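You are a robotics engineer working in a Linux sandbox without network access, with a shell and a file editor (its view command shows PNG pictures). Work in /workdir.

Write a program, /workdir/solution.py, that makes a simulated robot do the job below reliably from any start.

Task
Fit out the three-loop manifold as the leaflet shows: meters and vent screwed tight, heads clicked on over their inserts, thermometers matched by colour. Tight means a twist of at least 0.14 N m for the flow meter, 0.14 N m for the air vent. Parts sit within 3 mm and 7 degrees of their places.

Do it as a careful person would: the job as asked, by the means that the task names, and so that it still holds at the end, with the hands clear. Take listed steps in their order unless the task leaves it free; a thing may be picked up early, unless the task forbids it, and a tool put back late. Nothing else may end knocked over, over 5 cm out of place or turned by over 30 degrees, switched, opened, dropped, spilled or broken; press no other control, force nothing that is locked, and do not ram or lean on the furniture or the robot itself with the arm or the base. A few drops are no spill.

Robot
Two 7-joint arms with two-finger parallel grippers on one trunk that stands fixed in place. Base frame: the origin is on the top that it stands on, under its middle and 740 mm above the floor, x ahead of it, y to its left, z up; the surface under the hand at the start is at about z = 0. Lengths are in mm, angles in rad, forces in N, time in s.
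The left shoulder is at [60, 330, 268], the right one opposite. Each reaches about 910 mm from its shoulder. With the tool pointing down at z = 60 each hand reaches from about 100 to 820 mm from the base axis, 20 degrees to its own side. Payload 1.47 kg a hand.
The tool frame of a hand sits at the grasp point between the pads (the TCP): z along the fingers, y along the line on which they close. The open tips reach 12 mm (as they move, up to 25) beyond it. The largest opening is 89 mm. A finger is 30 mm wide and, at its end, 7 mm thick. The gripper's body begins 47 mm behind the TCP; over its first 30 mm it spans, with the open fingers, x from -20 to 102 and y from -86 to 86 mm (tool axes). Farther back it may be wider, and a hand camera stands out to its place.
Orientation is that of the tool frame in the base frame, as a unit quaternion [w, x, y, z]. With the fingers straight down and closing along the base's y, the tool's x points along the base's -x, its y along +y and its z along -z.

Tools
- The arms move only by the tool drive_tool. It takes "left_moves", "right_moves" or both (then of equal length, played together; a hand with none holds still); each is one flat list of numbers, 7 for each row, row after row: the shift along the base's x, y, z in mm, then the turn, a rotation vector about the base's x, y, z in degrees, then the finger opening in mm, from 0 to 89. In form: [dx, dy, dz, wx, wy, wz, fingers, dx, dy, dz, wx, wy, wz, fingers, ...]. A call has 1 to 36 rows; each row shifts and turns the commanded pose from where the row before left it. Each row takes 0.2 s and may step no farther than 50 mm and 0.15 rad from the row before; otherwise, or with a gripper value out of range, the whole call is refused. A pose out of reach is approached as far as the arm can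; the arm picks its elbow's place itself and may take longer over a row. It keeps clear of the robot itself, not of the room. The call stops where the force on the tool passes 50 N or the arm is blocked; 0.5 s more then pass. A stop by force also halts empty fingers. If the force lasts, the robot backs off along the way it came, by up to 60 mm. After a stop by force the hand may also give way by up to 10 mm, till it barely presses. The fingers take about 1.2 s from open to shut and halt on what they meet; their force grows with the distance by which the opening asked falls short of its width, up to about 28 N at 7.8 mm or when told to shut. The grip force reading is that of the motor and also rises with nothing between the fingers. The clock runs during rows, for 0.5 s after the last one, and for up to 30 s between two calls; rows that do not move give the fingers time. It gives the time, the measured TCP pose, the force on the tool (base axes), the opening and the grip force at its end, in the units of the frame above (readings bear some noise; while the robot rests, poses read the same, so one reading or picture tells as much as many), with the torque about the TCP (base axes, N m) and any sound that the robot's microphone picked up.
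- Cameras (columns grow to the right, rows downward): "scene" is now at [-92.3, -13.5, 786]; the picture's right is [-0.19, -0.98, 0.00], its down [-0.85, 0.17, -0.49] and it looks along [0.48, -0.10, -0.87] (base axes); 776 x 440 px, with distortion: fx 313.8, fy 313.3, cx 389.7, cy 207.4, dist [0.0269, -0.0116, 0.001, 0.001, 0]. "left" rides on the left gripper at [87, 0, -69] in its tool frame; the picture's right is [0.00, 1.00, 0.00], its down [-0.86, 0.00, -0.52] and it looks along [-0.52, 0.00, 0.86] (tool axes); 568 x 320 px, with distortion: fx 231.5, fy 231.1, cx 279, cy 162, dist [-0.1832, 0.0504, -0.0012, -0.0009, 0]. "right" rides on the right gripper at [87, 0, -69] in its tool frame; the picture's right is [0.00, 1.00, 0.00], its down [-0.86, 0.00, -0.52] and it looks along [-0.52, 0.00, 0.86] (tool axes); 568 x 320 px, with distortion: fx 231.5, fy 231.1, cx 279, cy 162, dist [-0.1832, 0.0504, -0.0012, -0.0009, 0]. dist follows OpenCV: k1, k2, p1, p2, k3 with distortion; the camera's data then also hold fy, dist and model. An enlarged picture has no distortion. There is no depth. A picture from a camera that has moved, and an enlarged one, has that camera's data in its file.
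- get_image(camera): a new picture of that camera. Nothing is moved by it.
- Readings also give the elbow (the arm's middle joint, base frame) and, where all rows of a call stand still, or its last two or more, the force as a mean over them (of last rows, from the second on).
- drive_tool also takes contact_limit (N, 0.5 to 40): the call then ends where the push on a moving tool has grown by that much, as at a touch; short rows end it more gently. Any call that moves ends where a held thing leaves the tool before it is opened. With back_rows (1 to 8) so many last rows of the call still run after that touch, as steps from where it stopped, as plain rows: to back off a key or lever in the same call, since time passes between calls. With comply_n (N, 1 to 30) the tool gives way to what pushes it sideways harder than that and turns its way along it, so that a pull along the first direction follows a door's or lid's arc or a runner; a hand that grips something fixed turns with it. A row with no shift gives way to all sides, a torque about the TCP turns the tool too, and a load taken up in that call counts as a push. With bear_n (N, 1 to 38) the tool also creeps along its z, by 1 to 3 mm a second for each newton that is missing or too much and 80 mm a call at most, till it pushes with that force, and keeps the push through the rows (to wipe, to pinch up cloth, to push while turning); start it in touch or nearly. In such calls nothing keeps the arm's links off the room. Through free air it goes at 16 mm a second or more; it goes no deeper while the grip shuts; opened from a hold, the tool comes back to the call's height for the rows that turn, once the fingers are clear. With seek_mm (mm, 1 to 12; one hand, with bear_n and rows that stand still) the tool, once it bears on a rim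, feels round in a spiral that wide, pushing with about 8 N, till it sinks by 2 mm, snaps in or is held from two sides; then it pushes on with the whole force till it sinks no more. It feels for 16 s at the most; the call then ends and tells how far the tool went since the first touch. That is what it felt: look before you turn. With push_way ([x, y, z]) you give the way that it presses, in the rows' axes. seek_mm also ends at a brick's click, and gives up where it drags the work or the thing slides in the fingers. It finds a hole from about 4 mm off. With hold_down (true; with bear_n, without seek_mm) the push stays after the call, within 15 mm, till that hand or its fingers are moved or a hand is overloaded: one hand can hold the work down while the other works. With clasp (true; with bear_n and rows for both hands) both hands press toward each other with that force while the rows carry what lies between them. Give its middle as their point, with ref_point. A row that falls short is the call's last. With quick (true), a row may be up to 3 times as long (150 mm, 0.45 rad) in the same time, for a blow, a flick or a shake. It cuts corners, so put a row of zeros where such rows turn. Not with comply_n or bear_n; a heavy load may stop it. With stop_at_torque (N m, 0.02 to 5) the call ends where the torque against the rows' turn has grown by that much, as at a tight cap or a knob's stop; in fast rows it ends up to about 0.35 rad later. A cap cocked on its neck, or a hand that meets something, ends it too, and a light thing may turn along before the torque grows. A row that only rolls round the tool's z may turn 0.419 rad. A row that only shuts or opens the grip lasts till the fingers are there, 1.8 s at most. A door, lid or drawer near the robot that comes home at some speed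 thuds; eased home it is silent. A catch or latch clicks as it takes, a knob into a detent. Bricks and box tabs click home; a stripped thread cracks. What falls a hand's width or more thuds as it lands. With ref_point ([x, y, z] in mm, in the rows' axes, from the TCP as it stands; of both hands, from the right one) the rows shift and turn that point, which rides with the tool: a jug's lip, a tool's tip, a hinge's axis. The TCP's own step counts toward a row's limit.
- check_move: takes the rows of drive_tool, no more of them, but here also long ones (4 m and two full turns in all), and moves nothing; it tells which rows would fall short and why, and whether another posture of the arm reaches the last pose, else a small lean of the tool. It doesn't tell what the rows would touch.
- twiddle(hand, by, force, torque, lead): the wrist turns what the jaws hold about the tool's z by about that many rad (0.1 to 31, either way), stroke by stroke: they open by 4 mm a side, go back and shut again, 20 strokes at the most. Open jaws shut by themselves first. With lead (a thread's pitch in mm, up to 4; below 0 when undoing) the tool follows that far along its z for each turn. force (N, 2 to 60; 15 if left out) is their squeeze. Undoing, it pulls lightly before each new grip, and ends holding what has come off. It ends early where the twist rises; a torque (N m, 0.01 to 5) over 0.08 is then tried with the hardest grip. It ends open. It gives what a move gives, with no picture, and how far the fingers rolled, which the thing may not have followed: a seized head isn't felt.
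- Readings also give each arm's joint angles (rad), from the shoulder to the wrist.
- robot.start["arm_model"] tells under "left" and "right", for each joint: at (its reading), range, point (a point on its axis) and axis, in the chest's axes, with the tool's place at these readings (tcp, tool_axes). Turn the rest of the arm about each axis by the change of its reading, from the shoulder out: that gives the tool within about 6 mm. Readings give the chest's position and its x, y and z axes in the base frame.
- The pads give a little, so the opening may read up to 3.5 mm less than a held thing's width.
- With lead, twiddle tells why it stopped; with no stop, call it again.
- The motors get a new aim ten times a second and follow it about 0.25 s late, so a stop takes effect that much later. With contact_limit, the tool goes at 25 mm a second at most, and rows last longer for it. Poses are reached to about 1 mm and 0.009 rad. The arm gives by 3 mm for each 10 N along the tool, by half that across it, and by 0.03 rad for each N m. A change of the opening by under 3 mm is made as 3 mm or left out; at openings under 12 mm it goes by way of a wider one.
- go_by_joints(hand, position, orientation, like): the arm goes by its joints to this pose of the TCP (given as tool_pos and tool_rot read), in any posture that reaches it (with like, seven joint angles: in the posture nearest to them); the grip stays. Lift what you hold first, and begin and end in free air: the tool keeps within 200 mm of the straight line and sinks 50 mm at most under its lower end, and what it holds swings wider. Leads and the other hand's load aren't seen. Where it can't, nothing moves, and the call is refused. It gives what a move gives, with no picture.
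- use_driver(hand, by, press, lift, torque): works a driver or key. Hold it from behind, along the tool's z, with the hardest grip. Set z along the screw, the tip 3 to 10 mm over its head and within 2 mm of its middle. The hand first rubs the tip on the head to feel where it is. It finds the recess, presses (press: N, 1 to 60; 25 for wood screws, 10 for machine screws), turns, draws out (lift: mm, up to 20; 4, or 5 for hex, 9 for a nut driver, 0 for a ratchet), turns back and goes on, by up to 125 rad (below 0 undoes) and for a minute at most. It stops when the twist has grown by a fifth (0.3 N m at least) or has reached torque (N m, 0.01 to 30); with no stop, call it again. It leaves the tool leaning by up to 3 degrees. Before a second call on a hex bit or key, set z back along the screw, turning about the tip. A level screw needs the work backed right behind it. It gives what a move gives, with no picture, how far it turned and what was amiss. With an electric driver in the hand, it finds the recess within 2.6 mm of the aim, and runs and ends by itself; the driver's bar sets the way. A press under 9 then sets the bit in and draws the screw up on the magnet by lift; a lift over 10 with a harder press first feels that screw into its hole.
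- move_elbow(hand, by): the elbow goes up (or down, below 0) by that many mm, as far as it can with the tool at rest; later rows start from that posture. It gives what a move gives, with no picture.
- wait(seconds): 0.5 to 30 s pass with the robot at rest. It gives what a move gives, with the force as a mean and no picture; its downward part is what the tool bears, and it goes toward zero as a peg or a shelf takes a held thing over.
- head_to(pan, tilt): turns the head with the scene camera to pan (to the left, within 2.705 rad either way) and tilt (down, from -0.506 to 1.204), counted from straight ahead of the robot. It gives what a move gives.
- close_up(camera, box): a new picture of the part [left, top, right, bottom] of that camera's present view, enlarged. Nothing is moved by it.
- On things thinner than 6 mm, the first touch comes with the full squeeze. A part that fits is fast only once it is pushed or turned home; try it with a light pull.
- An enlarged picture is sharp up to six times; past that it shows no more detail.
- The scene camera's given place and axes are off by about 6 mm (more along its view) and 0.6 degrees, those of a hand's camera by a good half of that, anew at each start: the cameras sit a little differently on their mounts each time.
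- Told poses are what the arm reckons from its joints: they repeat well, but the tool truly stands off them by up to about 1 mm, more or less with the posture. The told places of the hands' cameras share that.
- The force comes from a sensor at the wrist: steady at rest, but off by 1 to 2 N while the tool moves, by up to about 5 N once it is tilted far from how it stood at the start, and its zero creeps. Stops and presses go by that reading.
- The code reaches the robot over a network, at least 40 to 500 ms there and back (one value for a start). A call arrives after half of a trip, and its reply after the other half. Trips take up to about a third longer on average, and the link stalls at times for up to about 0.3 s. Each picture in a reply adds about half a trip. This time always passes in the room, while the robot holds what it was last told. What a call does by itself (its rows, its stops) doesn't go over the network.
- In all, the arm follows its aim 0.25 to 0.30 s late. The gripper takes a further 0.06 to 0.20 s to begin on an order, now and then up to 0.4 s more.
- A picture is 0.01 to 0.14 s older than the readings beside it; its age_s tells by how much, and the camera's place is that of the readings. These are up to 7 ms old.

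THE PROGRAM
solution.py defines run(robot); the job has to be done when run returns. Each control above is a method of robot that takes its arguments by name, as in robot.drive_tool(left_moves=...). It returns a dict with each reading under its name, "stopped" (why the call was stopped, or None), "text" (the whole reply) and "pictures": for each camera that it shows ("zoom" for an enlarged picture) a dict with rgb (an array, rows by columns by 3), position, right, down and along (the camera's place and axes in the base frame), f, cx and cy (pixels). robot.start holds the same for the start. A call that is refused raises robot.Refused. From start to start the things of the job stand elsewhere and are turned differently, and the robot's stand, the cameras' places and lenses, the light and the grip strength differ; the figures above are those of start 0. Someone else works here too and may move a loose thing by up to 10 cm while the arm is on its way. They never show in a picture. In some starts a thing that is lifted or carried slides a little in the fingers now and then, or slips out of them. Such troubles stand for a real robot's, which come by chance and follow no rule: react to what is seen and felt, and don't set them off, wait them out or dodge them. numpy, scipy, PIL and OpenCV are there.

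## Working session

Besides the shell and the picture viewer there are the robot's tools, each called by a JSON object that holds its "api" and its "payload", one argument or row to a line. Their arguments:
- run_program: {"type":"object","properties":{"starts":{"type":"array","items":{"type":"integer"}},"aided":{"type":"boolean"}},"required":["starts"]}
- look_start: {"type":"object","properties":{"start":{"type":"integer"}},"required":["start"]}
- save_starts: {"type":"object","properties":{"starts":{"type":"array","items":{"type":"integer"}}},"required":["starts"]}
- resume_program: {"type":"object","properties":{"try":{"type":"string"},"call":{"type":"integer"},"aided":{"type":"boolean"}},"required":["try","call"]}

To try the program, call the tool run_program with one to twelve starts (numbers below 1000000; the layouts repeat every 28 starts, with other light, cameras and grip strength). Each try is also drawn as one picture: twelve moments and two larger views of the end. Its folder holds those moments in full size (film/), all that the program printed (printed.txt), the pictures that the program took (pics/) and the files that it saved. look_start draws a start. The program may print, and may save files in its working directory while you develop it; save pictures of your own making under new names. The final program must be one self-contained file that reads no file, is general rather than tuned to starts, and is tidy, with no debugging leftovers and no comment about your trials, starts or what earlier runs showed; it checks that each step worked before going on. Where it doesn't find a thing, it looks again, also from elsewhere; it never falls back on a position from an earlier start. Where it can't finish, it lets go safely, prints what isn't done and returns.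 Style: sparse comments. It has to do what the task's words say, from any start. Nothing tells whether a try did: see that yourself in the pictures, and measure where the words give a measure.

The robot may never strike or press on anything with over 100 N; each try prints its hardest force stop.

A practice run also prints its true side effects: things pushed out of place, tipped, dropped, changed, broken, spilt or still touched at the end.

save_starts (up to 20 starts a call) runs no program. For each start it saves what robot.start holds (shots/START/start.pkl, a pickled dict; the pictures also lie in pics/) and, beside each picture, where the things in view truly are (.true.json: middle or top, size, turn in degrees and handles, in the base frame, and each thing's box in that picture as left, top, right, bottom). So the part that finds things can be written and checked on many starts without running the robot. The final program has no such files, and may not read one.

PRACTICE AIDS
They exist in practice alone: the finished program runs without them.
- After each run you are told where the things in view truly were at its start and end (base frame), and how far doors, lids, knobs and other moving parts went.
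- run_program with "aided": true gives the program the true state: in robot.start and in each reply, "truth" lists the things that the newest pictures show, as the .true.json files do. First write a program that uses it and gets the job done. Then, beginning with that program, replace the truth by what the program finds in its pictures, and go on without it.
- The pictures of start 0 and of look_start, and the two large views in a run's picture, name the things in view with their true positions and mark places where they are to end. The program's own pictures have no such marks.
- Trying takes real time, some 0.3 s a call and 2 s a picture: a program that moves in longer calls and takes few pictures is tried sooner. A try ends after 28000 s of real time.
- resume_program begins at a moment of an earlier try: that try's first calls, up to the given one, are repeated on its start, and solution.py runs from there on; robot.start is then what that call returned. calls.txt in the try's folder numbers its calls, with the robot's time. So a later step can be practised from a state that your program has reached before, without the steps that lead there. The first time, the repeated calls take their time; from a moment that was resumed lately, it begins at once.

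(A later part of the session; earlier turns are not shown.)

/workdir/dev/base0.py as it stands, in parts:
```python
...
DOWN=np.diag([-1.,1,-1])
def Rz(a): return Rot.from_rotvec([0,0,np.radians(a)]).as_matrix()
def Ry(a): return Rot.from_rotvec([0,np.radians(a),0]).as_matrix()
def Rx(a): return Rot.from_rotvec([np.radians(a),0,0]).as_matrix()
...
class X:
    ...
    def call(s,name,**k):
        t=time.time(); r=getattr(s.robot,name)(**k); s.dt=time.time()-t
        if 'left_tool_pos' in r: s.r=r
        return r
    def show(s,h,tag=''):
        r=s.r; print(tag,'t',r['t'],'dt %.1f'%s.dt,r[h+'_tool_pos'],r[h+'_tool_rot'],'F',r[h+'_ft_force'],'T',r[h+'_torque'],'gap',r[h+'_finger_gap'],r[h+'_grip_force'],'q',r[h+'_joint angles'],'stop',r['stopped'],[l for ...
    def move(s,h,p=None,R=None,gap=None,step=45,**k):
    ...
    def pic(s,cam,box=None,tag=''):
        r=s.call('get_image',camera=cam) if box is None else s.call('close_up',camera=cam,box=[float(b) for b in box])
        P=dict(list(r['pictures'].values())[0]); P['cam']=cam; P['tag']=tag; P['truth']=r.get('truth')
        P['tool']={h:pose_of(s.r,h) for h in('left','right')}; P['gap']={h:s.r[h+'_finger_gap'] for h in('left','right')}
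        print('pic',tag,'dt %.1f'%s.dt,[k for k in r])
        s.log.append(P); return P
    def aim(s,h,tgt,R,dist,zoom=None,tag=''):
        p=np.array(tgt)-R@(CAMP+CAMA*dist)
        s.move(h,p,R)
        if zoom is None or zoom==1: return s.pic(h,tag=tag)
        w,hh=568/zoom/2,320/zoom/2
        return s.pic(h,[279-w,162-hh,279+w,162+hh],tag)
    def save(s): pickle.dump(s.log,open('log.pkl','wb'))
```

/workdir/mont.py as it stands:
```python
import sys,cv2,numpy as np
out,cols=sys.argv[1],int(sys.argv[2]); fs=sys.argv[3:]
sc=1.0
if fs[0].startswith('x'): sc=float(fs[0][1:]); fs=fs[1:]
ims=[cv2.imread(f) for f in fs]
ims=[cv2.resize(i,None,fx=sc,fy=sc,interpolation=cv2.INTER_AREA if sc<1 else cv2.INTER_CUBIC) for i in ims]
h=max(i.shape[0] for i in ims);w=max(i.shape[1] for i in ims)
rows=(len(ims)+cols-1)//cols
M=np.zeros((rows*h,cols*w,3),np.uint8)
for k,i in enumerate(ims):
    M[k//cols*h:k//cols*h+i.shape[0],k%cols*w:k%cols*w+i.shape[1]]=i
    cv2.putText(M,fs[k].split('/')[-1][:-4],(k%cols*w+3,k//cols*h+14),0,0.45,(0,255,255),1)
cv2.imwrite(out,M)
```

```bash
cd /workdir; ls runs/; ls runs/*5_start1 runs/*5_start1/pics; cut -c1-260 runs/*5_start1/printed.txt
```

```text
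002_start1
004_start0
005_start1
runs/005_start1:
calls.txt
film
film.png
log.pkl
pics
printed.txt
solution.py

runs/005_start1/pics:
000_left.json
000_left.png
000_right.json
000_right.png
000_scene.json
000_scene.png
005_right.json
005_right.png
006_zoom.json
006_zoom.png
008_zoom.json
008_zoom.png
010_zoom.json
010_zoom.png
012_zoom.json
012_zoom.png
015_zoom.json
015_zoom.png
017_zoom.json
017_zoom.png
019_zoom.json
019_zoom.png
023_zoom.json
023_zoom.png
025_zoom.json
025_zoom.png
027_zoom.json
027_zoom.png
030_zoom.json
030_zoom.png
032_zoom.json
032_zoom.png
035_zoom.json
035_zoom.png
037_zoom.json
037_zoom.png
039_zoom.json
039_zoom.png
044_zoom.json
044_zoom.png
047_zoom.json
047_zoom.png
049_zoom.json
049_zoom.png
051_zoom.json
051_zoom.png
054_zoom.json
054_zoom.png
056_zoom.json
056_zoom.png
move err [ 0.6 -0.4  0.6] t 3.7 dt 1.2 [200.6, 599.6, 380.6] [0.001, 0.0, 1.0, 0.001] F [0.1, 0.0, 0.0] T [0.0, 0.01, 0.0] gap 88.9 0.1 q [-0.628, -0.607, -0.305, 2.117, -0.173, 1.607, 2.255] stop None []
move err [-0.1 -0.8  0.4] t 5.5 dt 0.9 [338.2, 169.2, 326.4] [-0.267, 0.0, 0.964, 0.0] F [0.0, -0.1, 0.1] T [0.03, -0.02, 0.0] gap 88.9 0.0 q [0.768, 0.761, 0.243, 0.717, 0.298, 1.979, -2.093] stop None []
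pic man dt 0.7 ['stopped', 'text', 'taken', 'truth', 'pictures']
pic manz dt 0.3 ['stopped', 'text', '1.35 times; it has an f, cx and cy of its own', 'truth', 'pictures']
move err [ 0.3  0.2 -0.2] t 7.1 dt 0.8 [338.9, 60.2, 205.8] [-0.267, 0.001, 0.964, 0.002] F [-0.2, 0.1, 0.3] T [0.0, -0.07, 0.01] gap 88.9 0.1 q [0.59, 0.358, 0.209, 1.667, 0.309, 1.517, -2.417] stop None []
pic man dt 0.4 ['stopped', 'text', '1.80 times; it has an f, cx and cy of its own', 'truth', 'pictures']
move err [ 0.   0.  -0.3] t 8.5 dt 0.7 [338.6, 170.0, 205.7] [-0.267, 0.0, 0.964, -0.002] F [-0.2, 0.1, 0.1] T [0.0, -0.05, 0.02] gap 88.9 0.0 q [0.749, 0.675, 0.22, 1.196, 0.291, 1.614, -2.234] stop None []
pic man dt 0.4 ['stopped', 'text', '1.80 times; it has an f, cx and cy of its own', 'truth', 'pictures']
move err [ -0.3 -41.7   0.2] t 9.9 dt 1.0 [338.3, 238.3, 206.2] [-0.267, 0.0, 0.964, -0.002] F [-0.2, -0.2, -0.1] T [0.03, -0.03, -0.01] gap 88.9 0.1 q [0.892, 1.152, 0.232, 0.368, 0.257, 1.92, -2.068] stop None []
pic man dt 0.4 ['stopped', 'text', '1.80 times; it has an f, cx and cy of its own', 'truth', 'pictures']
move err [ 0.4  0.2 -0.3] t 12.2 dt 1.2 [214.9, 60.2, 195.8] [0.131, 0.0, 0.991, 0.003] F [0.4, -0.6, 0.3] T [0.08, 0.06, 0.01] gap 88.9 0.0 q [1.007, -0.187, 0.286, 2.365, -0.257, 0.894, -1.695] stop None []
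pic man dt 0.7 ['stopped', 'text', '1.80 times; it has an f, cx and cy of its own', 'truth', 'pictures']
move err [-0.   0.9 -0.4] t 13.6 dt 0.7 [214.5, 170.9, 195.7] [0.129, 0.0, 0.992, -0.001] F [0.1, -0.3, 0.3] T [0.04, 0.03, 0.0] gap 88.9 0.2 q [1.037, 0.185, 0.351, 1.946, -0.379, 1.007, -1.56] stop None []
pic man dt 0.4 ['stopped', 'text', '1.80 times; it has an f, cx and cy of its own', 'truth', 'pictures']
move err [  0.5 -93.2   0.3] t 14.5 dt 0.6 [215.0, 186.8, 196.4] [0.129, 0.0, 0.992, -0.002] F [0.2, -0.6, 0.1] T [0.08, 0.02, 0.01] gap 88.9 0.0 q [1.049, 0.237, 0.353, 1.876, -0.394, 1.033, -1.55] stop None []
pic man dt 0.4 ['stopped', 'text', '1.80 times; it has an f, cx and cy of its own', 'truth', 'pictures']
move err [-0.1  0.2  0.7] t 16.6 dt 1.0 [299.9, 0.2, 300.7] [0.0, -0.003, 1.0, 0.002] F [-0.1, -0.1, 0.3] T [0.01, -0.02, 0.0] gap 88.9 0.0 q [0.792, -0.244, 0.133, 2.086, 0.037, 1.297, -2.238] stop None []
move err [-0.6  0.3 -0.3] t 18.2 dt 0.8 [377.0, -110.7, 139.7] [-0.267, 0.001, 0.964, 0.002] F [-0.7, 0.4, 0.7] T [-0.04, -0.13, 0.02] gap 88.9 0.0 q [0.581, 0.216, -0.122, 2.037, 0.26, 1.393, -2.8] stop None []
pic part dt 0.5 ['stopped', 'text', '4.90 times; it has an f, cx and cy of its own', 'truth', 'pictures']
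move err [-0.7 -0.5 -0.5] t 19.3 dt 0.5 [315.9, -154.5, 139.5] [-0.266, 0.001, 0.964, -0.004] F [0.0, -0.2, 0.1] T [0.03, -0.02, 0.0] gap 88.9 0.1 q [0.569, -0.01, -0.127, 2.32, 0.22, 1.335, -2.801] stop None []
pic part dt 0.3 ['stopped', 'text', '4.90 times; it has an f, cx and cy of its own', 'truth', 'pictures']
move err [1.5 0.1 0.6] t 20.9 dt 0.7 [467.1, -99.9, 142.6] [-0.268, 0.0, 0.963, -0.001] F [-0.2, 0.0, -0.2] T [0.01, -0.04, 0.01] gap 88.9 0.0 q [0.557, 0.492, -0.183, 1.63, 0.274, 1.548, -2.848] stop None []
pic part dt 0.3 ['stopped', 'text', '4.90 times; it has an f, cx and cy of its own', 'truth', 'pictures']
move err [ 0.2  1.5 -0. ] t 23.4 dt 1.1 [424.8, -296.5, 153.0] [-0.267, 0.0, 0.964, 0.0] F [0.1, 0.2, 0.2] T [0.0, -0.02, 0.02] gap 88.9 0.1 q [-0.12, 0.194, 0.199, 2.021, 0.005, 1.47, -3.058] stop None []
pic part dt 0.5 ['stopped', 'text', '4.90 times; it has an f, cx and cy of its own', 'truth', 'pictures']
move err [-0.6 -0.7 -0.8] t 26.4 dt 1.5 [220.0, -282.7, 145.2] [-0.266, 0.0, 0.964, 0.0] F [0.5, 0.0, 0.1] T [0.01, 0.02, -0.01] gap 88.9 0.0 q [-1.873, 0.949, 2.093, 2.707, -0.456, 1.573, -2.349] stop None []
pic part dt 0.4 ['stopped', 'text', '4.90 times; it has an f, cx and cy of its own', 'truth', 'pictures']
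move err [0.  0.4 1. ] t 28.7 dt 1.3 [338.7, -297.6, 181.6] [-0.003, 0.0, 1.0, 0.0] F [-0.4, -0.5, 0.1] T [0.06, -0.07, -0.01] gap 88.9 0.1 q [-1.969, 1.037, 2.241, 2.667, -0.757, 1.365, -2.344] stop None []
pic part dt 0.5 ['stopped', 'text', '4.90 times; it has an f, cx and cy of its own', 'truth', 'pictures']
move err [ 0.2 -0.7  0.2] t 30.5 dt 0.8 [379.9, -100.7, 169.8] [0.0, 0.0, 1.0, -0.002] F [0.6, 0.2, 0.1] T [-0.02, 0.08, 0.0] gap 88.9 0.1 q [-1.295, 0.452, 1.99, 2.384, -0.492, 1.014, -2.128] stop None []
pic part dt 0.3 ['stopped', 'text', '4.90 times; it has an f, cx and cy of its own', 'truth', 'pictures']
move err [-0.2  0.2 -0.8] t 31.6 dt 0.5 [291.5, -110.8, 166.8] [0.004, 0.0, 1.0, 0.003] F [0.1, -0.4, 0.0] T [0.06, 0.02, 0.0] gap 88.9 0.1 q [-1.482, 0.682, 2.292, 2.63, -0.574, 1.07, -1.909] stop None []
pic part dt 0.4 ['stopped', 'text', '4.90 times; it has an f, cx and cy of its own', 'truth', 'pictures']
move err [0.6 1.2 1.1] t 34.3 dt 1.3 [300.6, -298.8, 301.1] [-0.003, -0.003, 1.0, -0.001] F [0.0, 0.2, 0.3] T [-0.02, -0.02, 0.01] gap 88.9 0.1 q [-1.852, 1.183, 2.517, 2.442, -0.581, 1.77, -2.25] stop None []
move err [-1.5  0.4 -0.1] t 36.9 dt 1.5 [398.5, 450.4, 299.9] [0.002, 0.0, 1.0, 0.0] F [-0.3, 0.0, 0.1] T [0.01, -0.04, 0.0] gap 88.9 0.2 q [-0.461, -0.412, 0.098, 2.234, 0.042, 1.314, 2.761] stop None []
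move err [ 1.  -0.1  0.1] t 39.0 dt 1.1 [361.6, 416.9, 141.1] [-0.268, -0.002, 0.963, 0.001] F [0.2, -0.4, 0.4] T [0.06, -0.01, -0.03] gap 88.9 0.2 q [-0.428, 0.038, 0.225, 2.251, -0.113, 1.388, 2.998] stop None []
pic part dt 0.4 ['stopped', 'text', '4.90 times; it has an f, cx and cy of its own', 'truth', 'pictures']
move err [-0.4  0.5 -0.1] t 40.4 dt 0.8 [386.2, 350.5, 140.9] [-0.267, 0.0, 0.964, -0.003] F [0.3, -0.5, 0.1] T [0.07, 0.01, -0.04] gap 88.9 0.1 q [0.476, 0.103, -0.536, 2.19, 0.021, 1.403, 3.06] stop None []
pic part dt 0.6 ['stopped', 'text', '4.90 times; it has an f, cx and cy of its own', 'truth', 'pictures']
move err [-0.1 -1.4  0.1] t 42.9 dt 1.4 [333.5, 557.6, 147.1] [-0.268, 0.0, 0.963, 0.001] F [0.6, -0.4, 0.1] T [0.06, 0.06, -0.03] gap 88.9 0.0 q [0.195, 0.133, -0.74, 2.169, -0.195, 1.344, 2.67] stop None []
pic part dt 0.3 ['stopped', 'text', '4.90 times; it has an f, cx and cy of its own', 'truth', 'pictures']
move err [ 0.6 -1.  -0.5] t 44.0 dt 0.7 [401.2, 518.0, 147.5] [-0.268, 0.0, 0.963, 0.001] F [0.3, -0.2, 0.3] T [0.03, 0.01, -0.01] gap 88.9 0.1 q [0.267, 0.298, -0.707, 1.988, -0.044, 1.415, 2.695] stop None []
pic part dt 0.4 ['stopped', 'text', '4.90 times; it has an f, cx and cy of its own', 'truth', 'pictures']
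move err [12.3  9.6  2. ] t 47.0 dt 1.8 [237.3, 426.6, 145.2] [0.142, 0.001, 0.99, 0.001] F [0.0, 0.3, -0.2] T [-0.04, -0.02, 0.0] gap 88.9 0.1 q [-0.089, -1.651, -0.773, 3.157, -0.75, 1.358, 3.061] stop None []
pic part dt 0.7 ['stopped', 'text', '5.90 times; it has an f, cx and cy of its own', 'truth', 'pictures']
move err [ 0.  -0.6  0. ] t 49.3 dt 1.4 [198.0, 558.4, 149.2] [0.173, -0.001, 0.985, -0.002] F [-0.2, 0.3, -0.1] T [-0.03, -0.05, 0.0] gap 88.9 0.1 q [-0.194, -1.466, -1.126, 2.882, -0.963, 1.267, 2.693] stop None []
pic part dt 0.4 ['stopped', 'text', '5.90 times; it has an f, cx and cy of its own', 'truth', 'pictures']
```

```bash
cd /workdir/runs/005_start1/pics; python3 ../../../mont.py /tmp/m.png 3 005_right.png 00[68]_zoom.png 01[02579]_zoom.png; python3 ../../../mont.py /tmp/m1.png 3 02[357]_zoom.png 03*_zoom.png 04*_zoom.png 05*_zoom.png
```

```text
(no output)
```

View /tmp/m.png

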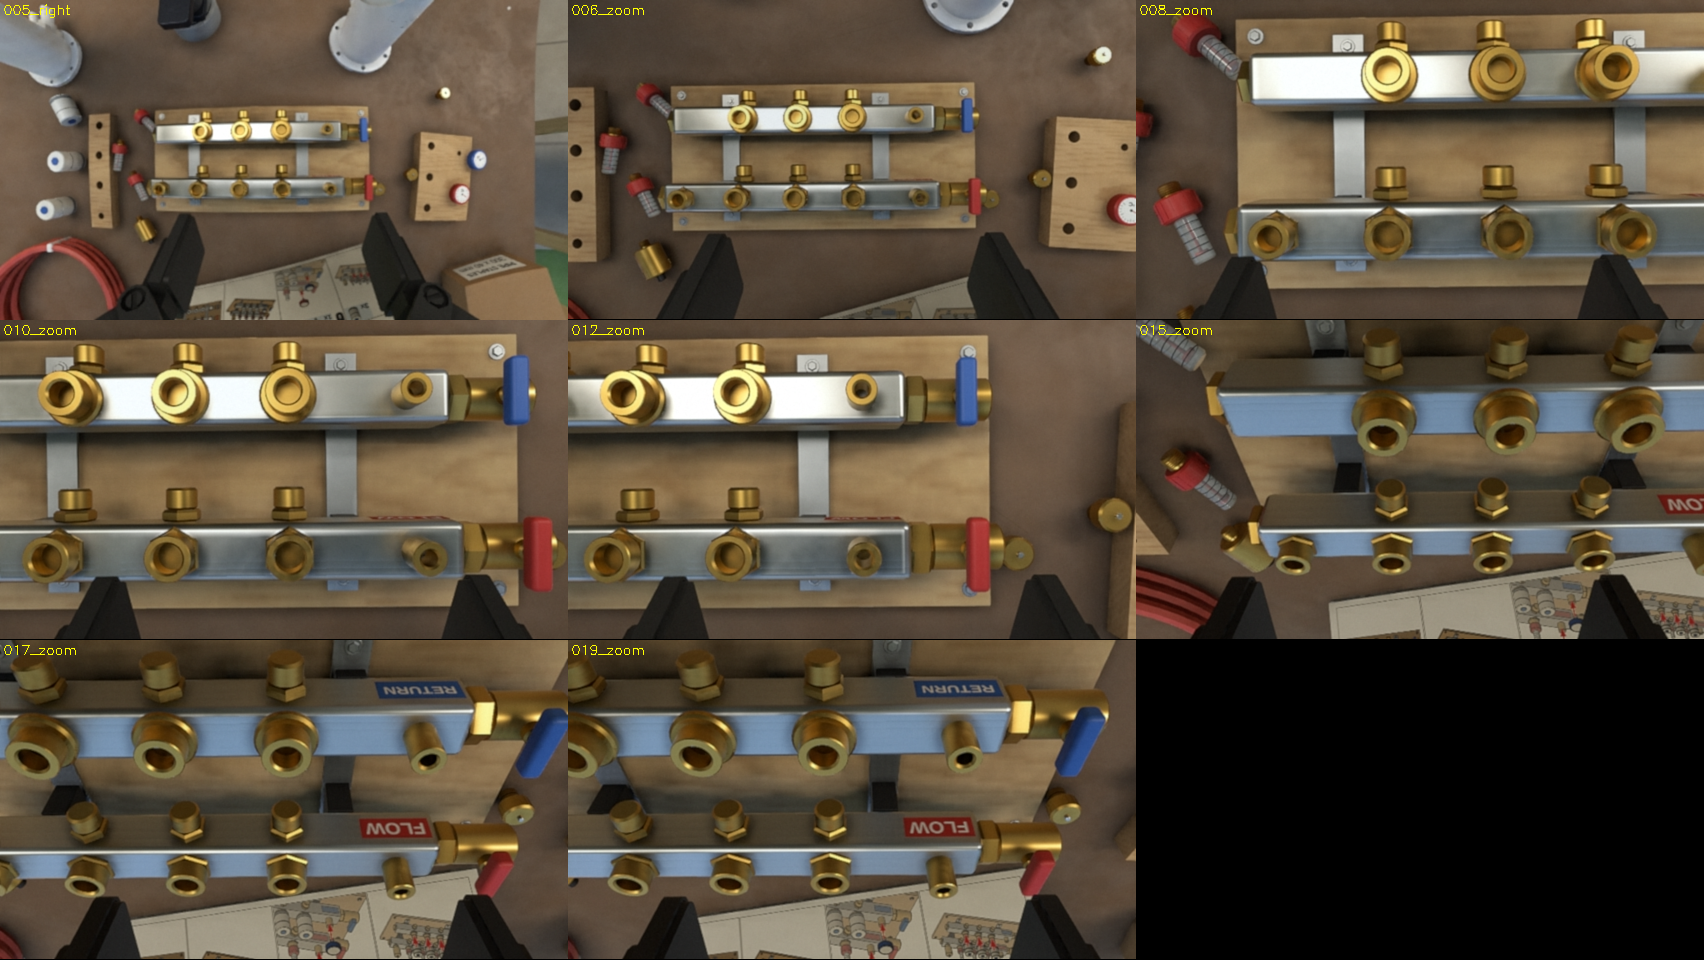

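View /tmp/m1.png

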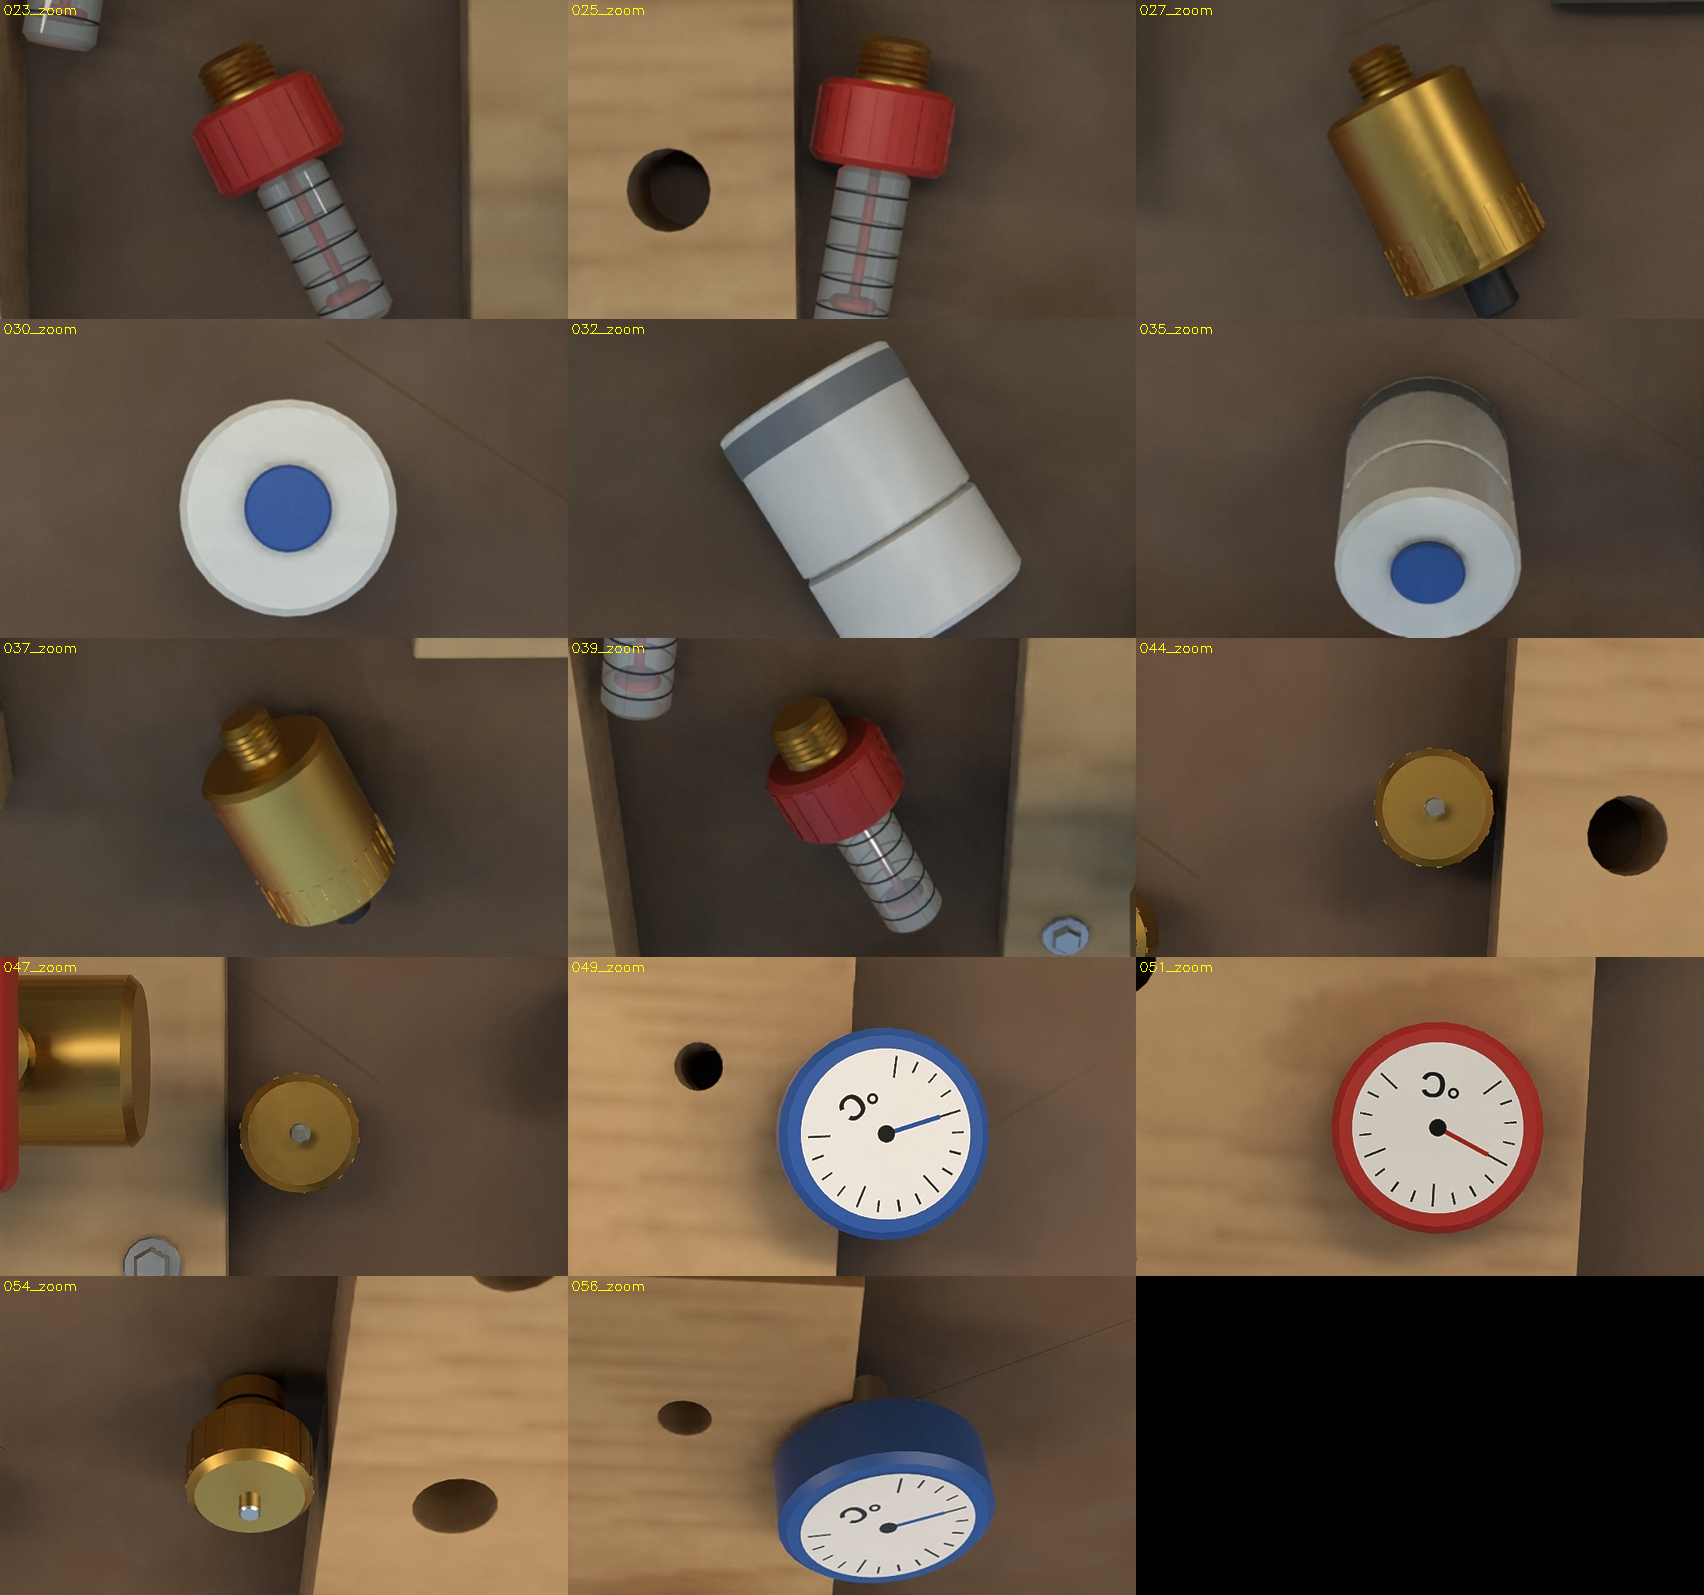

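```bash
cd /workdir; cat dev/base0.py > solution.py; cat >> solution.py <<'E'
def run(robot):
    x=X(robot)
    if abs(robot.start['right_tool_pos'][0]-388.1)<0.5:
        h='right'
        x.move('left',[200,650,380])
        for t in ([345,-20,90],[345,50,90],[345,110,90],[345,170,90],[255,50,70],[255,110,70],[255,170,70]):
            x.aim(h,t,Ry(31)@DOWN,230,3.2,'man')
        for t in ([345,20,80],[345,140,80],[255,60,60],[255,160,60]):
            x.aim(h,t,Ry(-25)@DOWN,260,2.6,'man')
        x.move(h,[200,-50,260],DOWN)
        x.aim(h,[300,0,50],Rz(90)@Ry(-35)@DOWN,330,2.2,'side')
        x.aim(h,[300,100,50],Rz(70)@Ry(-25)@DOWN,330,2.2,'side')
        x.move(h,[300,-300,350],DOWN)
        h='left'
        x.move(h,[400,400,300],DOWN)
        for t in ([345,240,90],[255,240,70],[345,300,70]):
            x.aim(h,t,Ry(31)@DOWN,230,3.2,'man')
        x.aim(h,[300,250,50],Rz(-70)@Ry(-25)@DOWN,300,2.2,'side')
        for g in (89,60,40,28,14,0):
            x.move(h,[400,450,300],DOWN,gap=g); x.call('wait',seconds=1.5); x.show(h); x.pic(h,tag='gap%d'%g)
    else:
        h='left'
        x.move(h,[350,200,330],DOWN)
        for th in robot.start['truth']:
            if th['name'].split()[-1] in('insert','thermometer') and th['tilt']>20:
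                t=th['centre']
                x.move(h,[350,100,300],Ry(31)@DOWN)
                x.aim(h,t,Ry(31)@DOWN,230,6,'part')
                x.aim(h,t,Rx(-25)@Ry(31)@DOWN,260,6,'part')
    x.save()
E
python3 - <<'E'
import pickle
L=pickle.load(open('/workdir/runs/005_start1/log.pkl','rb'))
print(L[0]['truth'] if not isinstance(L[0]['truth'],list) else L[0]['truth'][:2])
for P in L[:2]: print({k:v for k,v in P.items() if k not in('rgb','truth')})
E
```

```text
[{'name': 'valve insert', 'centre': [162.0, 496.0, 15.0], 'size': [23.0, 23.0, 30.0], 'yaw': -41.0, 'tilt': 0, 'foot_top_z': [0.0, 30.0]}, {'name': 'valve insert', 'centre': [322.0, 417.0, 15.0], 'size': [23.0, 23.0, 30.0], 'yaw': -115.0, 'tilt': 0, 'foot_top_z': [0.0, 30.0]}]
{'position': array([299.7, 169.9, 430.3]), 'right': array([ 2.0e-04,  1.0e+00, -2.1e-03]), 'down': array([ 1.0e+00, -2.0e-04,  3.7e-03]), 'along': array([ 0.0037, -0.0021, -1.    ]), 'f': 231.5, 'cx': 279.0, 'cy': 162.0, 'fy': 231.1, 'dist': array([-0.1832,  0.0504, -0.0012, -0.0009,  0.    ]), 'model': 'radial', 'age_s': 0.027, 'cam': 'right', 'tag': 'man', 'tool': {'left': (array([200.4, 599.8, 380.4]), array([[-0.999996  , -0.00200199,  0.00199799],
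       [-0.00199799,  0.999996  ,  0.00200199],
       [-0.00200199,  0.00199799, -0.999996  ]])), 'right': (array([338.2, 169.2, 326.4]), array([[-0.85750536,  0.        , -0.51447503],
       [ 0.        ,  1.        ,  0.        ],
       [ 0.51447503,  0.        , -0.85750536]]))}, 'gap': {'left': 88.9, 'right': 88.9}}
{'position': array([299.7, 169.9, 430.2]), 'right': array([ 4.0e-04,  1.0e+00, -2.6e-03]), 'down': array([ 1.0e+00, -4.0e-04,  3.5e-03]), 'along': array([ 0.0036, -0.0026, -1.    ]), 'f': 313.4, 'cx': 280.9, 'cy': 160.4, 'age_s': 0.024, 'cam': 'right', 'tag': 'manz', 'tool': {'left': (array([200.4, 599.8, 380.4]), array([[-0.999996  , -0.00200199,  0.00199799],
       [-0.00199799,  0.999996  ,  0.00200199],
       [-0.00200199,  0.00199799, -0.999996  ]])), 'right': (array([338.2, 169.2, 326.4]), array([[-0.85750536,  0.        , -0.51447503],
       [ 0.        ,  1.        ,  0.        ],
       [ 0.51447503,  0.        , -0.85750536]]))}, 'gap': {'left': 88.9, 'right': 88.9}}
```

{"api": "run_program", "payload": {
  "starts": [1,3,9,8],
  "aided": true
}}

```text
start 1: the program ran to its end; ended at 60 s after 56 calls; force stops 0; side effects: none; picture: runs/006_start1/film.png
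truly, at the start (base frame, mm): valve insert middle [322.0, 417.0, 15.0], turned -115.0 degrees; valve insert middle [348.0, 350.0, 15.0], turned -177.0 degrees; blue thermometer middle [295.0, 559.0, 21.0], turned -48.0 degrees; red thermometer middle [362.0, 519.0, 22.0], turned -94.0 degrees; actuator head middle [386.0, -298.0, 27.0], turned -114.0 degrees; flow meter middle [212.0, -92.0, 17.0], turned -66.0 degrees; actuator head middle [290.0, -270.0, 27.0], turned -95.0 degrees; flow meter middle [278.0, -154.0, 14.0], turned -100.0 degrees; actuator head middle [182.0, -282.0, 20.0], turned 31.0 degrees; flow meter middle [339.0, -111.0, 14.0], turned -64.0 degrees; air vent middle [427.0, -100.0, 16.0], turned -154.0 degrees; manifold leaflet middle [596.0, 179.0, 133.0], turned -75.0 degrees; staple carton middle [570.0, 600.0, 35.0], turned -78.0 degrees; valve holder middle [330.0, 491.0, 12.0], turned -94.0 degrees; meter holder middle [310.0, -195.0, 12.0], turned -90.0 degrees
truly, at the end (base frame, mm): valve insert middle [322.0, 417.0, 15.0], turned -115.0 degrees; valve insert middle [348.0, 350.0, 15.0], turned -177.0 degrees; blue thermometer middle [295.0, 559.0, 21.0], turned -48.0 degrees; red thermometer middle [362.0, 519.0, 22.0], turned -94.0 degrees; actuator head middle [386.0, -298.0, 27.0], turned -114.0 degrees; flow meter middle [212.0, -92.0, 17.0], turned -66.0 degrees; actuator head middle [290.0, -270.0, 27.0], turned -95.0 degrees; flow meter middle [278.0, -154.0, 14.0], turned -100.0 degrees; actuator head middle [182.0, -282.0, 20.0], turned 31.0 degrees; flow meter middle [339.0, -111.0, 14.0], turned -64.0 degrees; air vent middle [427.0, -100.0, 16.0], turned -154.0 degrees; valve holder middle [330.0, 491.0, 12.0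], turned -94.0 degrees; staple carton middle [570.0, 600.0, 35.0], turned -78.0 degrees; meter holder middle [310.0, -195.0, 12.0], turned -90.0 degrees; manifold leaflet middle [596.0, 179.0, 133.0], turned -75.0 degrees; pipe coil middle [590.0, -300.0, 24.0], turned -90.0 degrees
0.0, 300.8] [-0.003, 0.002, 1.0, 0.0] F [-0.1, 0.0, -0.1] T [0.0, -0.02, 0.0] gap 88.9 0.0 q [-1.264, -0.571, 0.723, 2.206, 0.368, 1.401, 2.447] stop None []
pic gap89 dt 0.5 ['stopped', 'text', 'taken', 'truth', 'pictures']
move err [-0.1  0.4 -0.6] t 43.4 dt 0.8 [399.9, 450.4, 299.4] [-0.003, -0.003, 1.0, 0.0] F [0.2, -0.1, 0.1] T [0.02, 0.02, 0.0] gap 60.1 0.0 q [-1.265, -0.572, 0.724, 2.21, 0.37, 1.398, 2.456] stop None []
 t 45.5 dt 1.4 [399.9, 450.4, 299.4] [-0.003, -0.003, 1.0, 0.0] F [0.1, -0.3, 0.0] T [0.04, 0.0, 0.0] gap 60.1 0.1 q [-1.265, -0.571, 0.724, 2.21, 0.37, 1.398, 2.456] stop None []
pic gap60 dt 0.4 ['stopped', 'text', 'taken', 'truth', 'pictures']
move err [-0.1  0.3  0.6] t 46.9 dt 0.8 [399.9, 450.3, 300.6] [0.002, 0.002, 1.0, 0.002] F [0.0, -0.1, 0.2] T [0.02, -0.01, 0.01] gap 40.0 0.1 q [-1.258, -0.578, 0.717, 2.213, 0.374, 1.393, 2.443] stop None []
 t 49.0 dt 1.2 [399.9, 450.3, 300.5] [0.002, 0.002, 1.0, 0.001] F [0.1, -0.2, 0.1] T [0.04, 0.01, 0.01] gap 40.0 0.1 q [-1.258, -0.578, 0.717, 2.215, 0.374, 1.393, 2.443] stop None []
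pic gap40 dt 0.6 ['stopped', 'text', 'taken', 'truth', 'pictures']
move err [ 0.2 -0.6 -0.7] t 50.5 dt 0.9 [400.2, 449.4, 299.3] [0.004, 0.002, 1.0, -0.003] F [0.2, 0.0, 0.1] T [0.0, 0.02, 0.01] gap 28.1 0.1 q [-1.257, -0.576, 0.716, 2.217, 0.379, 1.393, 2.442] stop None []
 t 52.5 dt 1.1 [400.2, 449.5, 299.3] [0.004, 0.002, 1.0, -0.003] F [0.2, 0.2, 0.2] T [-0.02, 0.02, 0.0] gap 28.1 0.0 q [-1.257, -0.576, 0.716, 2.217, 0.379, 1.393, 2.442] stop None []
pic gap28 dt 0.5 ['stopped', 'text', 'taken', 'truth', 'pictures']
move err [-0.3  0.5  0.7] t 54.0 dt 0.8 [399.7, 450.5, 300.7] [-0.003, -0.003, 1.0, 0.0] F [0.1, -0.2, 0.0] T [0.03, 0.0, 0.0] gap 14.0 0.1 q [-1.264, -0.571, 0.723, 2.206, 0.368, 1.4, 2.456] stop None []
 t 56.1 dt 1.2 [399.7, 450.5, 300.7] [-0.003, -0.003, 1.0, 0.0] F [0.0, -0.1, 0.2] T [0.01, 0.0, 0.01] gap 14.0 0.1 q [-1.264, -0.571, 0.723, 2.206, 0.368, 1.4, 2.456] stop None []
pic gap14 dt 0.7 ['stopped', 'text', 'taken', 'truth', 'pictures']
move err [ 0.1 -0.5 -0.3] t 57.5 dt 1.0 [400.1, 449.5, 299.7] [-0.003, 0.002, 1.0, 0.0] F [0.2, 0.0, 0.0] T [0.0, 0.02, 0.01] gap 0.0 22.8 q [-1.26, -0.571, 0.723, 2.21, 0.368, 1.398, 2.45] stop None []
 t 59.6 dt 1.4 [400.1, 449.5, 299.7] [-0.003, 0.002, 1.0, 0.0] F [0.1, -0.1, 0.1] T [0.02, 0.01, 0.01] gap 0.0 22.6 q [-1.26, -0.571, 0.723, 2.21, 0.368, 1.398, 2.45] stop None []
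pic gap0 dt 0.4 ['stopped', 'text', 'taken', 'truth', 'pictures']

start 3: the program ran to its end; ended at 19 s after 11 calls; force stops 0; side effects: none; picture: runs/006_start3/film.png
truly, at the start (base frame, mm): valve insert middle [67.0, 96.0, 12.0], turned -33.0 degrees; valve insert middle [178.0, 77.0, 27.0], turned -95.0 degrees; valve insert middle [305.0, 42.0, 15.0], turned -59.0 degrees; blue thermometer middle [311.0, 230.0, 18.0], turned 151.0 degrees; red thermometer middle [305.0, 162.0, 20.0], turned 86.0 degrees; actuator head middle [364.0, -688.0, 20.0], turned 85.0 degrees; flow meter middle [132.0, -529.0, 13.0], turned 126.0 degrees; actuator head middle [188.0, -632.0, 20.0], turned 175.0 degrees; flow meter middle [226.0, -501.0, 14.0], turned 82.0 degrees; actuator head middle [289.0, -661.0, 20.0], turned 70.0 degrees; flow meter middle [323.0, -589.0, 14.0], turned 85.0 degrees; air vent middle [337.0, -489.0, 16.0], turned -173.0 degrees; manifold leaflet middle [500.0, -147.0, 133.0], turned -86.0 degrees; meter holder middle [260.0, -545.0, 12.0], turned -90.0 degrees; valve holder middle [181.0, 113.0, 12.0], turned -95.0 degrees
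truly, at the end (base frame, mm): valve insert middle [67.0, 96.0, 12.0], turned -33.0 degrees; valve insert middle [178.0, 77.0, 27.0], turned -95.0 degrees; valve insert middle [305.0, 42.0, 15.0], turned -59.0 degrees; blue thermometer middle [311.0, 230.0, 18.0], turned 151.0 degrees; red thermometer middle [305.0, 162.0, 20.0], turned 86.0 degrees; actuator head middle [364.0, -688.0, 20.0], turned 85.0 degrees; flow meter middle [132.0, -529.0, 13.0], turned 126.0 degrees; actuator head middle [188.0, -632.0, 20.0], turned 175.0 degrees; flow meter middle [226.0, -501.0, 14.0], turned 82.0 degrees; actuator head middle [289.0, -661.0, 20.0], turned 70.0 degrees; flow meter middle [323.0, -589.0, 14.0], turned 85.0 degrees; air vent middle [337.0, -489.0, 16.0], turned -173.0 degrees; staple carton middle [520.0, 250.0, 35.0], turned -78.0 degrees; valve holder middle [181.0, 113.0, 12.0], turned -95.0 degrees; meter holder middle [260.0, -545.0, 12.0], turned -90.0 degrees; manifold leaflet middle [500.0, -147.0, 133.0], turned -86.0 degrees
move err [-0.7  0.9 -0.8] t 2.2 dt 1.4 [349.3, 200.9, 329.2] [0.001, 0.0, 1.0, 0.0] F [0.0, 0.4, 0.2] T [-0.06, -0.01, -0.01] gap 88.9 0.1 q [0.503, -0.555, -0.061, 2.257, -0.033, 1.436, -2.686] stop None []
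move err [ 0.9 -1.7  1.1] t 4.0 dt 1.1 [350.9, 98.3, 301.1] [-0.267, 0.001, 0.964, 0.002] F [0.2, -0.1, 0.1] T [0.01, 0.05, -0.02] gap 88.9 0.0 q [0.565, 0.024, -0.068, 1.805, 0.255, 1.794, -2.649] stop None []
move err [ 0.1  1.5 -0.3] t 6.5 dt 1.6 [105.7, 97.5, 137.7] [-0.269, 0.001, 0.963, -0.002] F [0.0, 0.2, 0.0] T [-0.02, 0.03, 0.01] gap 88.9 0.1 q [0.782, -0.469, 0.187, 2.772, 0.55, 1.236, -2.501] stop None []
pic part dt 0.8 ['stopped', 'text', '5.90 times; it has an f, cx and cy of its own', 'truth', 'pictures']
move err [-0.1 -0.   0.2] t 8.8 dt 1.2 [105.4, 161.9, 153.6] [-0.262, 0.058, 0.94, -0.212] F [0.0, 0.1, -0.3] T [-0.01, 0.08, -0.01] gap 88.9 0.0 q [0.609, -1.018, -0.178, 3.081, 0.476, 1.398, -2.89] stop None []
pic part dt 0.7 ['stopped', 'text', '5.90 times; it has an f, cx and cy of its own', 'truth', 'pictures']
move err [ 0.7  0.3 -0.4] t 11.8 dt 1.6 [350.7, 100.3, 299.6] [-0.268, -0.003, 0.963, 0.003] F [0.1, 0.3, 0.0] T [-0.05, 0.04, 0.01] gap 88.9 0.0 q [0.665, 0.024, -0.171, 1.808, 0.253, 1.792, -2.648] stop None []
move err [-0.6  0.   0.4] t 13.5 dt 1.4 [343.0, 162.0, 146.4] [-0.266, -0.001, 0.964, 0.001] F [0.3, 0.1, 0.3] T [-0.02, 0.06, 0.0] gap 88.9 0.1 q [0.595, 0.047, -0.201, 2.231, 0.211, 1.377, -2.843] stop None []
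pic part dt 0.6 ['stopped', 'text', '5.90 times; it has an f, cx and cy of its own', 'truth', 'pictures']
move err [-0.7 -0.2  0.5] t 17.9 dt 2.2 [342.8, 227.7, 161.9] [-0.257, 0.06, 0.942, -0.209] F [-0.3, 0.2, 0.4] T [0.0, 0.01, 0.0] gap 88.9 0.2 q [-1.489, 0.995, 1.709, 2.344, -0.379, 1.419, -2.611] stop None []
pic part dt 0.7 ['stopped', 'text', '5.90 times; it has an f, cx and cy of its own', 'truth', 'pictures']

start 9: the program ran to its end; ended at 21 s after 16 calls; force stops 0; side effects: none; picture: runs/006_start9/film.png
truly, at the start (base frame, mm): valve insert middle [155.0, 151.0, 15.0], turned -95.0 degrees; valve insert middle [359.0, 48.0, 12.0], turned -34.0 degrees; valve insert middle [488.0, 92.0, 15.0], turned 69.0 degrees; blue thermometer middle [247.0, 198.0, 20.0], turned 88.0 degrees; red thermometer middle [425.0, 265.0, 18.0], turned -138.0 degrees; actuator head middle [382.0, -563.0, 27.0], turned -122.0 degrees; flow meter middle [208.0, -420.0, 14.0], turned 146.0 degrees; actuator head middle [284.0, -630.0, 20.0], turned 154.0 degrees; flow meter middle [293.0, -438.0, 13.0], turned -93.0 degrees; actuator head middle [161.0, -572.0, 20.0], turned 62.0 degrees; flow meter middle [338.0, -495.0, 45.0], turned -90.0 degrees; air vent middle [285.0, -273.0, 30.0], turned 143.0 degrees; manifold leaflet middle [600.0, -202.0, 133.0], turned -93.0 degrees; valve holder middle [359.0, 136.0, 12.0], turned -96.0 degrees
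truly, at the end (base frame, mm): valve insert middle [155.0, 151.0, 15.0], turned -95.0 degrees; valve insert middle [359.0, 48.0, 12.0], turned -34.0 degrees; valve insert middle [488.0, 92.0, 15.0], turned 69.0 degrees; blue thermometer middle [247.0, 198.0, 20.0], turned 88.0 degrees; red thermometer middle [425.0, 265.0, 18.0], turned -138.0 degrees; actuator head middle [382.0, -563.0, 27.0], turned -122.0 degrees; flow meter middle [208.0, -420.0, 14.0], turned 146.0 degrees; actuator head middle [284.0, -630.0, 20.0], turned 154.0 degrees; flow meter middle [293.0, -438.0, 13.0], turned -93.0 degrees; actuator head middle [161.0, -572.0, 20.0], turned 62.0 degrees; flow meter middle [338.0, -495.0, 45.0], turned -90.0 degrees; air vent middle [285.0, -273.0, 30.0], turned 143.0 degrees; valve holder middle [359.0, 136.0, 12.0], turned -96.0 degrees; staple carton middle [570.0, 300.0, 35.0], turned -78.0 degrees
 [349.5, 100.5, 300.0] [-0.266, 0.001, 0.964, -0.002] F [0.2, -0.4, -0.1] T [0.05, 0.04, -0.02] gap 88.9 0.1 q [0.572, 0.014, -0.079, 1.82, 0.255, 1.785, -2.656] stop None []
move err [ 0.4 -0.4 -0.1] t 6.3 dt 0.9 [398.0, 47.6, 137.9] [-0.271, 0.003, 0.963, 0.001] F [-0.1, -0.5, 0.1] T [0.06, -0.02, -0.02] gap 88.9 0.0 q [0.576, 0.372, -0.028, 1.822, 0.284, 1.435, -2.71] stop None []
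pic part dt 0.7 ['stopped', 'text', '5.90 times; it has an f, cx and cy of its own', 'truth', 'pictures']
move err [-0.3  0.2  0.5] t 8.3 dt 1.1 [397.2, 114.1, 153.9] [-0.257, 0.056, 0.942, -0.208] F [0.0, -0.4, 0.1] T [0.03, 0.0, -0.02] gap 88.9 0.0 q [-0.641, 0.293, 0.984, 2.121, 0.323, 1.265, -3.049] stop None []
pic part dt 0.4 ['stopped', 'text', '5.90 times; it has an f, cx and cy of its own', 'truth', 'pictures']
move err [0.1 0.7 0. ] t 9.8 dt 1.0 [350.1, 100.7, 300.0] [-0.269, -0.003, 0.963, -0.001] F [0.0, -0.3, -0.5] T [0.05, 0.07, -0.03] gap 88.9 0.1 q [-0.548, 0.037, 1.056, 1.817, 0.236, 1.782, -2.625] stop None []
move err [-0.8 -1.3 -0.6] t 11.7 dt 1.1 [525.8, 90.7, 140.4] [-0.27, 0.003, 0.963, -0.001] F [0.0, -0.7, 0.2] T [0.07, 0.0, -0.03] gap 88.9 0.0 q [-0.12, 0.86, 0.801, 1.281, -0.272, 1.679, -2.494] stop None []
pic part dt 0.7 ['stopped', 'text', '5.90 times; it has an f, cx and cy of its own', 'truth', 'pictures']
move err [ 1.  -0.9 -0.6] t 13.9 dt 1.4 [527.5, 157.0, 155.8] [-0.256, 0.055, 0.943, -0.207] F [0.0, -0.2, -0.2] T [0.02, 0.0, 0.0] gap 88.9 0.0 q [-0.56, 0.775, 0.96, 1.569, -0.065, 1.482, -2.871] stop None []
pic part dt 0.5 ['stopped', 'text', '5.90 times; it has an f, cx and cy of its own', 'truth', 'pictures']
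move err [0.2 0.9 1.1] t 16.8 dt 1.6 [350.2, 100.9, 301.1] [-0.271, 0.0, 0.963, 0.0] F [0.2, -0.4, -0.2] T [0.04, 0.05, -0.01] gap 88.9 0.1 q [-0.707, 0.063, 1.232, 1.81, 0.215, 1.784, -2.608] stop None []
move err [-0.3  0.8 -0.8] t 18.4 dt 1.1 [285.3, 198.8, 145.2] [-0.269, 0.001, 0.963, -0.002] F [0.0, -0.7, 0.0] T [0.1, 0.02, -0.04] gap 88.9 0.1 q [-0.641, -0.288, 0.969, 2.454, 0.37, 1.421, -3.061] stop None []
pic part dt 0.5 ['stopped', 'text', '5.90 times; it has an f, cx and cy of its own', 'truth', 'pictures']
move err [-0.1 -1.1  0.6] t 20.4 dt 1.0 [285.4, 262.8, 162.0] [-0.259, 0.057, 0.942, -0.207] F [0.0, -0.2, -0.1] T [0.01, 0.01, -0.01] gap 88.9 0.0 q [1.1, -0.559, -1.1, 2.546, -0.021, 1.377, -3.054] stop None []
pic part dt 0.4 ['stopped', 'text', '5.90 times; it has an f, cx and cy of its own', 'truth', 'pictures']

start 8: the program ran to its end; ended at 10 s after 6 calls; force stops 0; side effects: none; picture: runs/006_start8/film.png
truly, at the start (base frame, mm): valve insert middle [172.0, 203.0, 15.0], turned -62.0 degrees; valve insert middle [285.0, 104.0, 11.0], turned 180.0 degrees; valve insert middle [367.0, 116.0, 15.0], turned -145.0 degrees; blue thermometer middle [240.0, 230.0, 22.0], turned -90.0 degrees; red thermometer middle [446.0, 248.0, 18.0], turned 169.0 degrees; actuator head middle [391.0, -572.0, 20.0], turned -62.0 degrees; flow meter middle [167.0, -568.0, 14.0], turned 67.0 degrees; actuator head middle [320.0, -643.0, 20.0], turned -2.0 degrees; flow meter middle [152.0, -391.0, 13.0], turned -94.0 degrees; actuator head middle [122.0, -645.0, 20.0], turned -168.0 degrees; flow meter middle [213.0, -410.0, 13.0], turned -162.0 degrees; air vent middle [360.0, -404.0, 16.0], turned -81.0 degrees; manifold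 leaflet middle [626.0, -84.0, 133.0], turned -94.0 degrees; valve holder middle [290.0, 200.0, 12.0], turned -90.0 degrees; meter holder middle [203.0, -448.0, 12.0], turned -102.0 degrees
truly, at the end (base frame, mm): valve insert middle [172.0, 203.0, 15.0], turned -62.0 degrees; valve insert middle [285.0, 104.0, 11.0], turned 180.0 degrees; valve insert middle [367.0, 116.0, 15.0], turned -145.0 degrees; blue thermometer middle [240.0, 230.0, 22.0], turned -90.0 degrees; red thermometer middle [446.0, 248.0, 18.0], turned 169.0 degrees; actuator head middle [391.0, -572.0, 20.0], turned -62.0 degrees; flow meter middle [167.0, -568.0, 14.0], turned 67.0 degrees; actuator head middle [320.0, -643.0, 20.0], turned -2.0 degrees; flow meter middle [152.0, -391.0, 13.0], turned -94.0 degrees; actuator head middle [122.0, -645.0, 20.0], turned -168.0 degrees; flow meter middle [213.0, -410.0, 13.0], turned -162.0 degrees; air vent middle [360.0, -404.0, 16.0], turned -81.0 degrees; valve holder middle [290.0, 200.0, 12.0], turned -90.0 degrees; staple carton middle [570.0, 300.0, 35.0], turned -78.0 degrees; manifold leaflet middle [626.0, -84.0, 133.0], turned -94.0 degrees; meter holder middle [203.0, -448.0, 12.0], turned -102.0 degrees
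move err [0.1 0.  0.7] t 2.6 dt 1.6 [350.1, 200.0, 330.7] [0.0, -0.001, 1.0, 0.0] F [0.0, 0.3, 0.5] T [-0.04, 0.0, 0.0] gap 88.8 0.0 q [0.414, -0.548, 0.007, 2.25, 0.003, 1.438, -2.723] stop None []
move err [ 0.   0.6 -0.9] t 4.9 dt 1.4 [350.0, 100.6, 299.1] [-0.267, 0.002, 0.964, -0.001] F [-0.4, -0.1, 0.2] T [0.01, -0.07, -0.02] gap 88.8 0.1 q [0.473, 0.017, 0.019, 1.819, 0.253, 1.785, -2.658] stop None []
move err [-0.8  0.1  0.2] t 6.6 dt 1.0 [322.8, 104.1, 137.2] [-0.268, 0.0, 0.963, 0.0] F [-0.5, 0.0, 0.0] T [0.01, -0.07, -0.01] gap 88.8 0.1 q [0.483, 0.086, 0.052, 2.217, 0.271, 1.326, -2.737] stop None []
pic part dt 0.7 ['stopped', 'text', '5.90 times; it has an f, cx and cy of its own', 'truth', 'pictures']
move err [0.1 0.2 0.1] t 9.9 dt 2.0 [323.6, 170.1, 152.5] [-0.26, 0.058, 0.941, -0.21] F [-0.3, 0.0, 0.4] T [0.03, -0.06, -0.01] gap 88.8 0.1 q [-1.375, 1.007, 1.703, 2.416, -0.375, 1.288, -2.491] stop None []
pic part dt 0.4 ['stopped', 'text', '5.90 times; it has an f, cx and cy of its own', 'truth', 'pictures']
```

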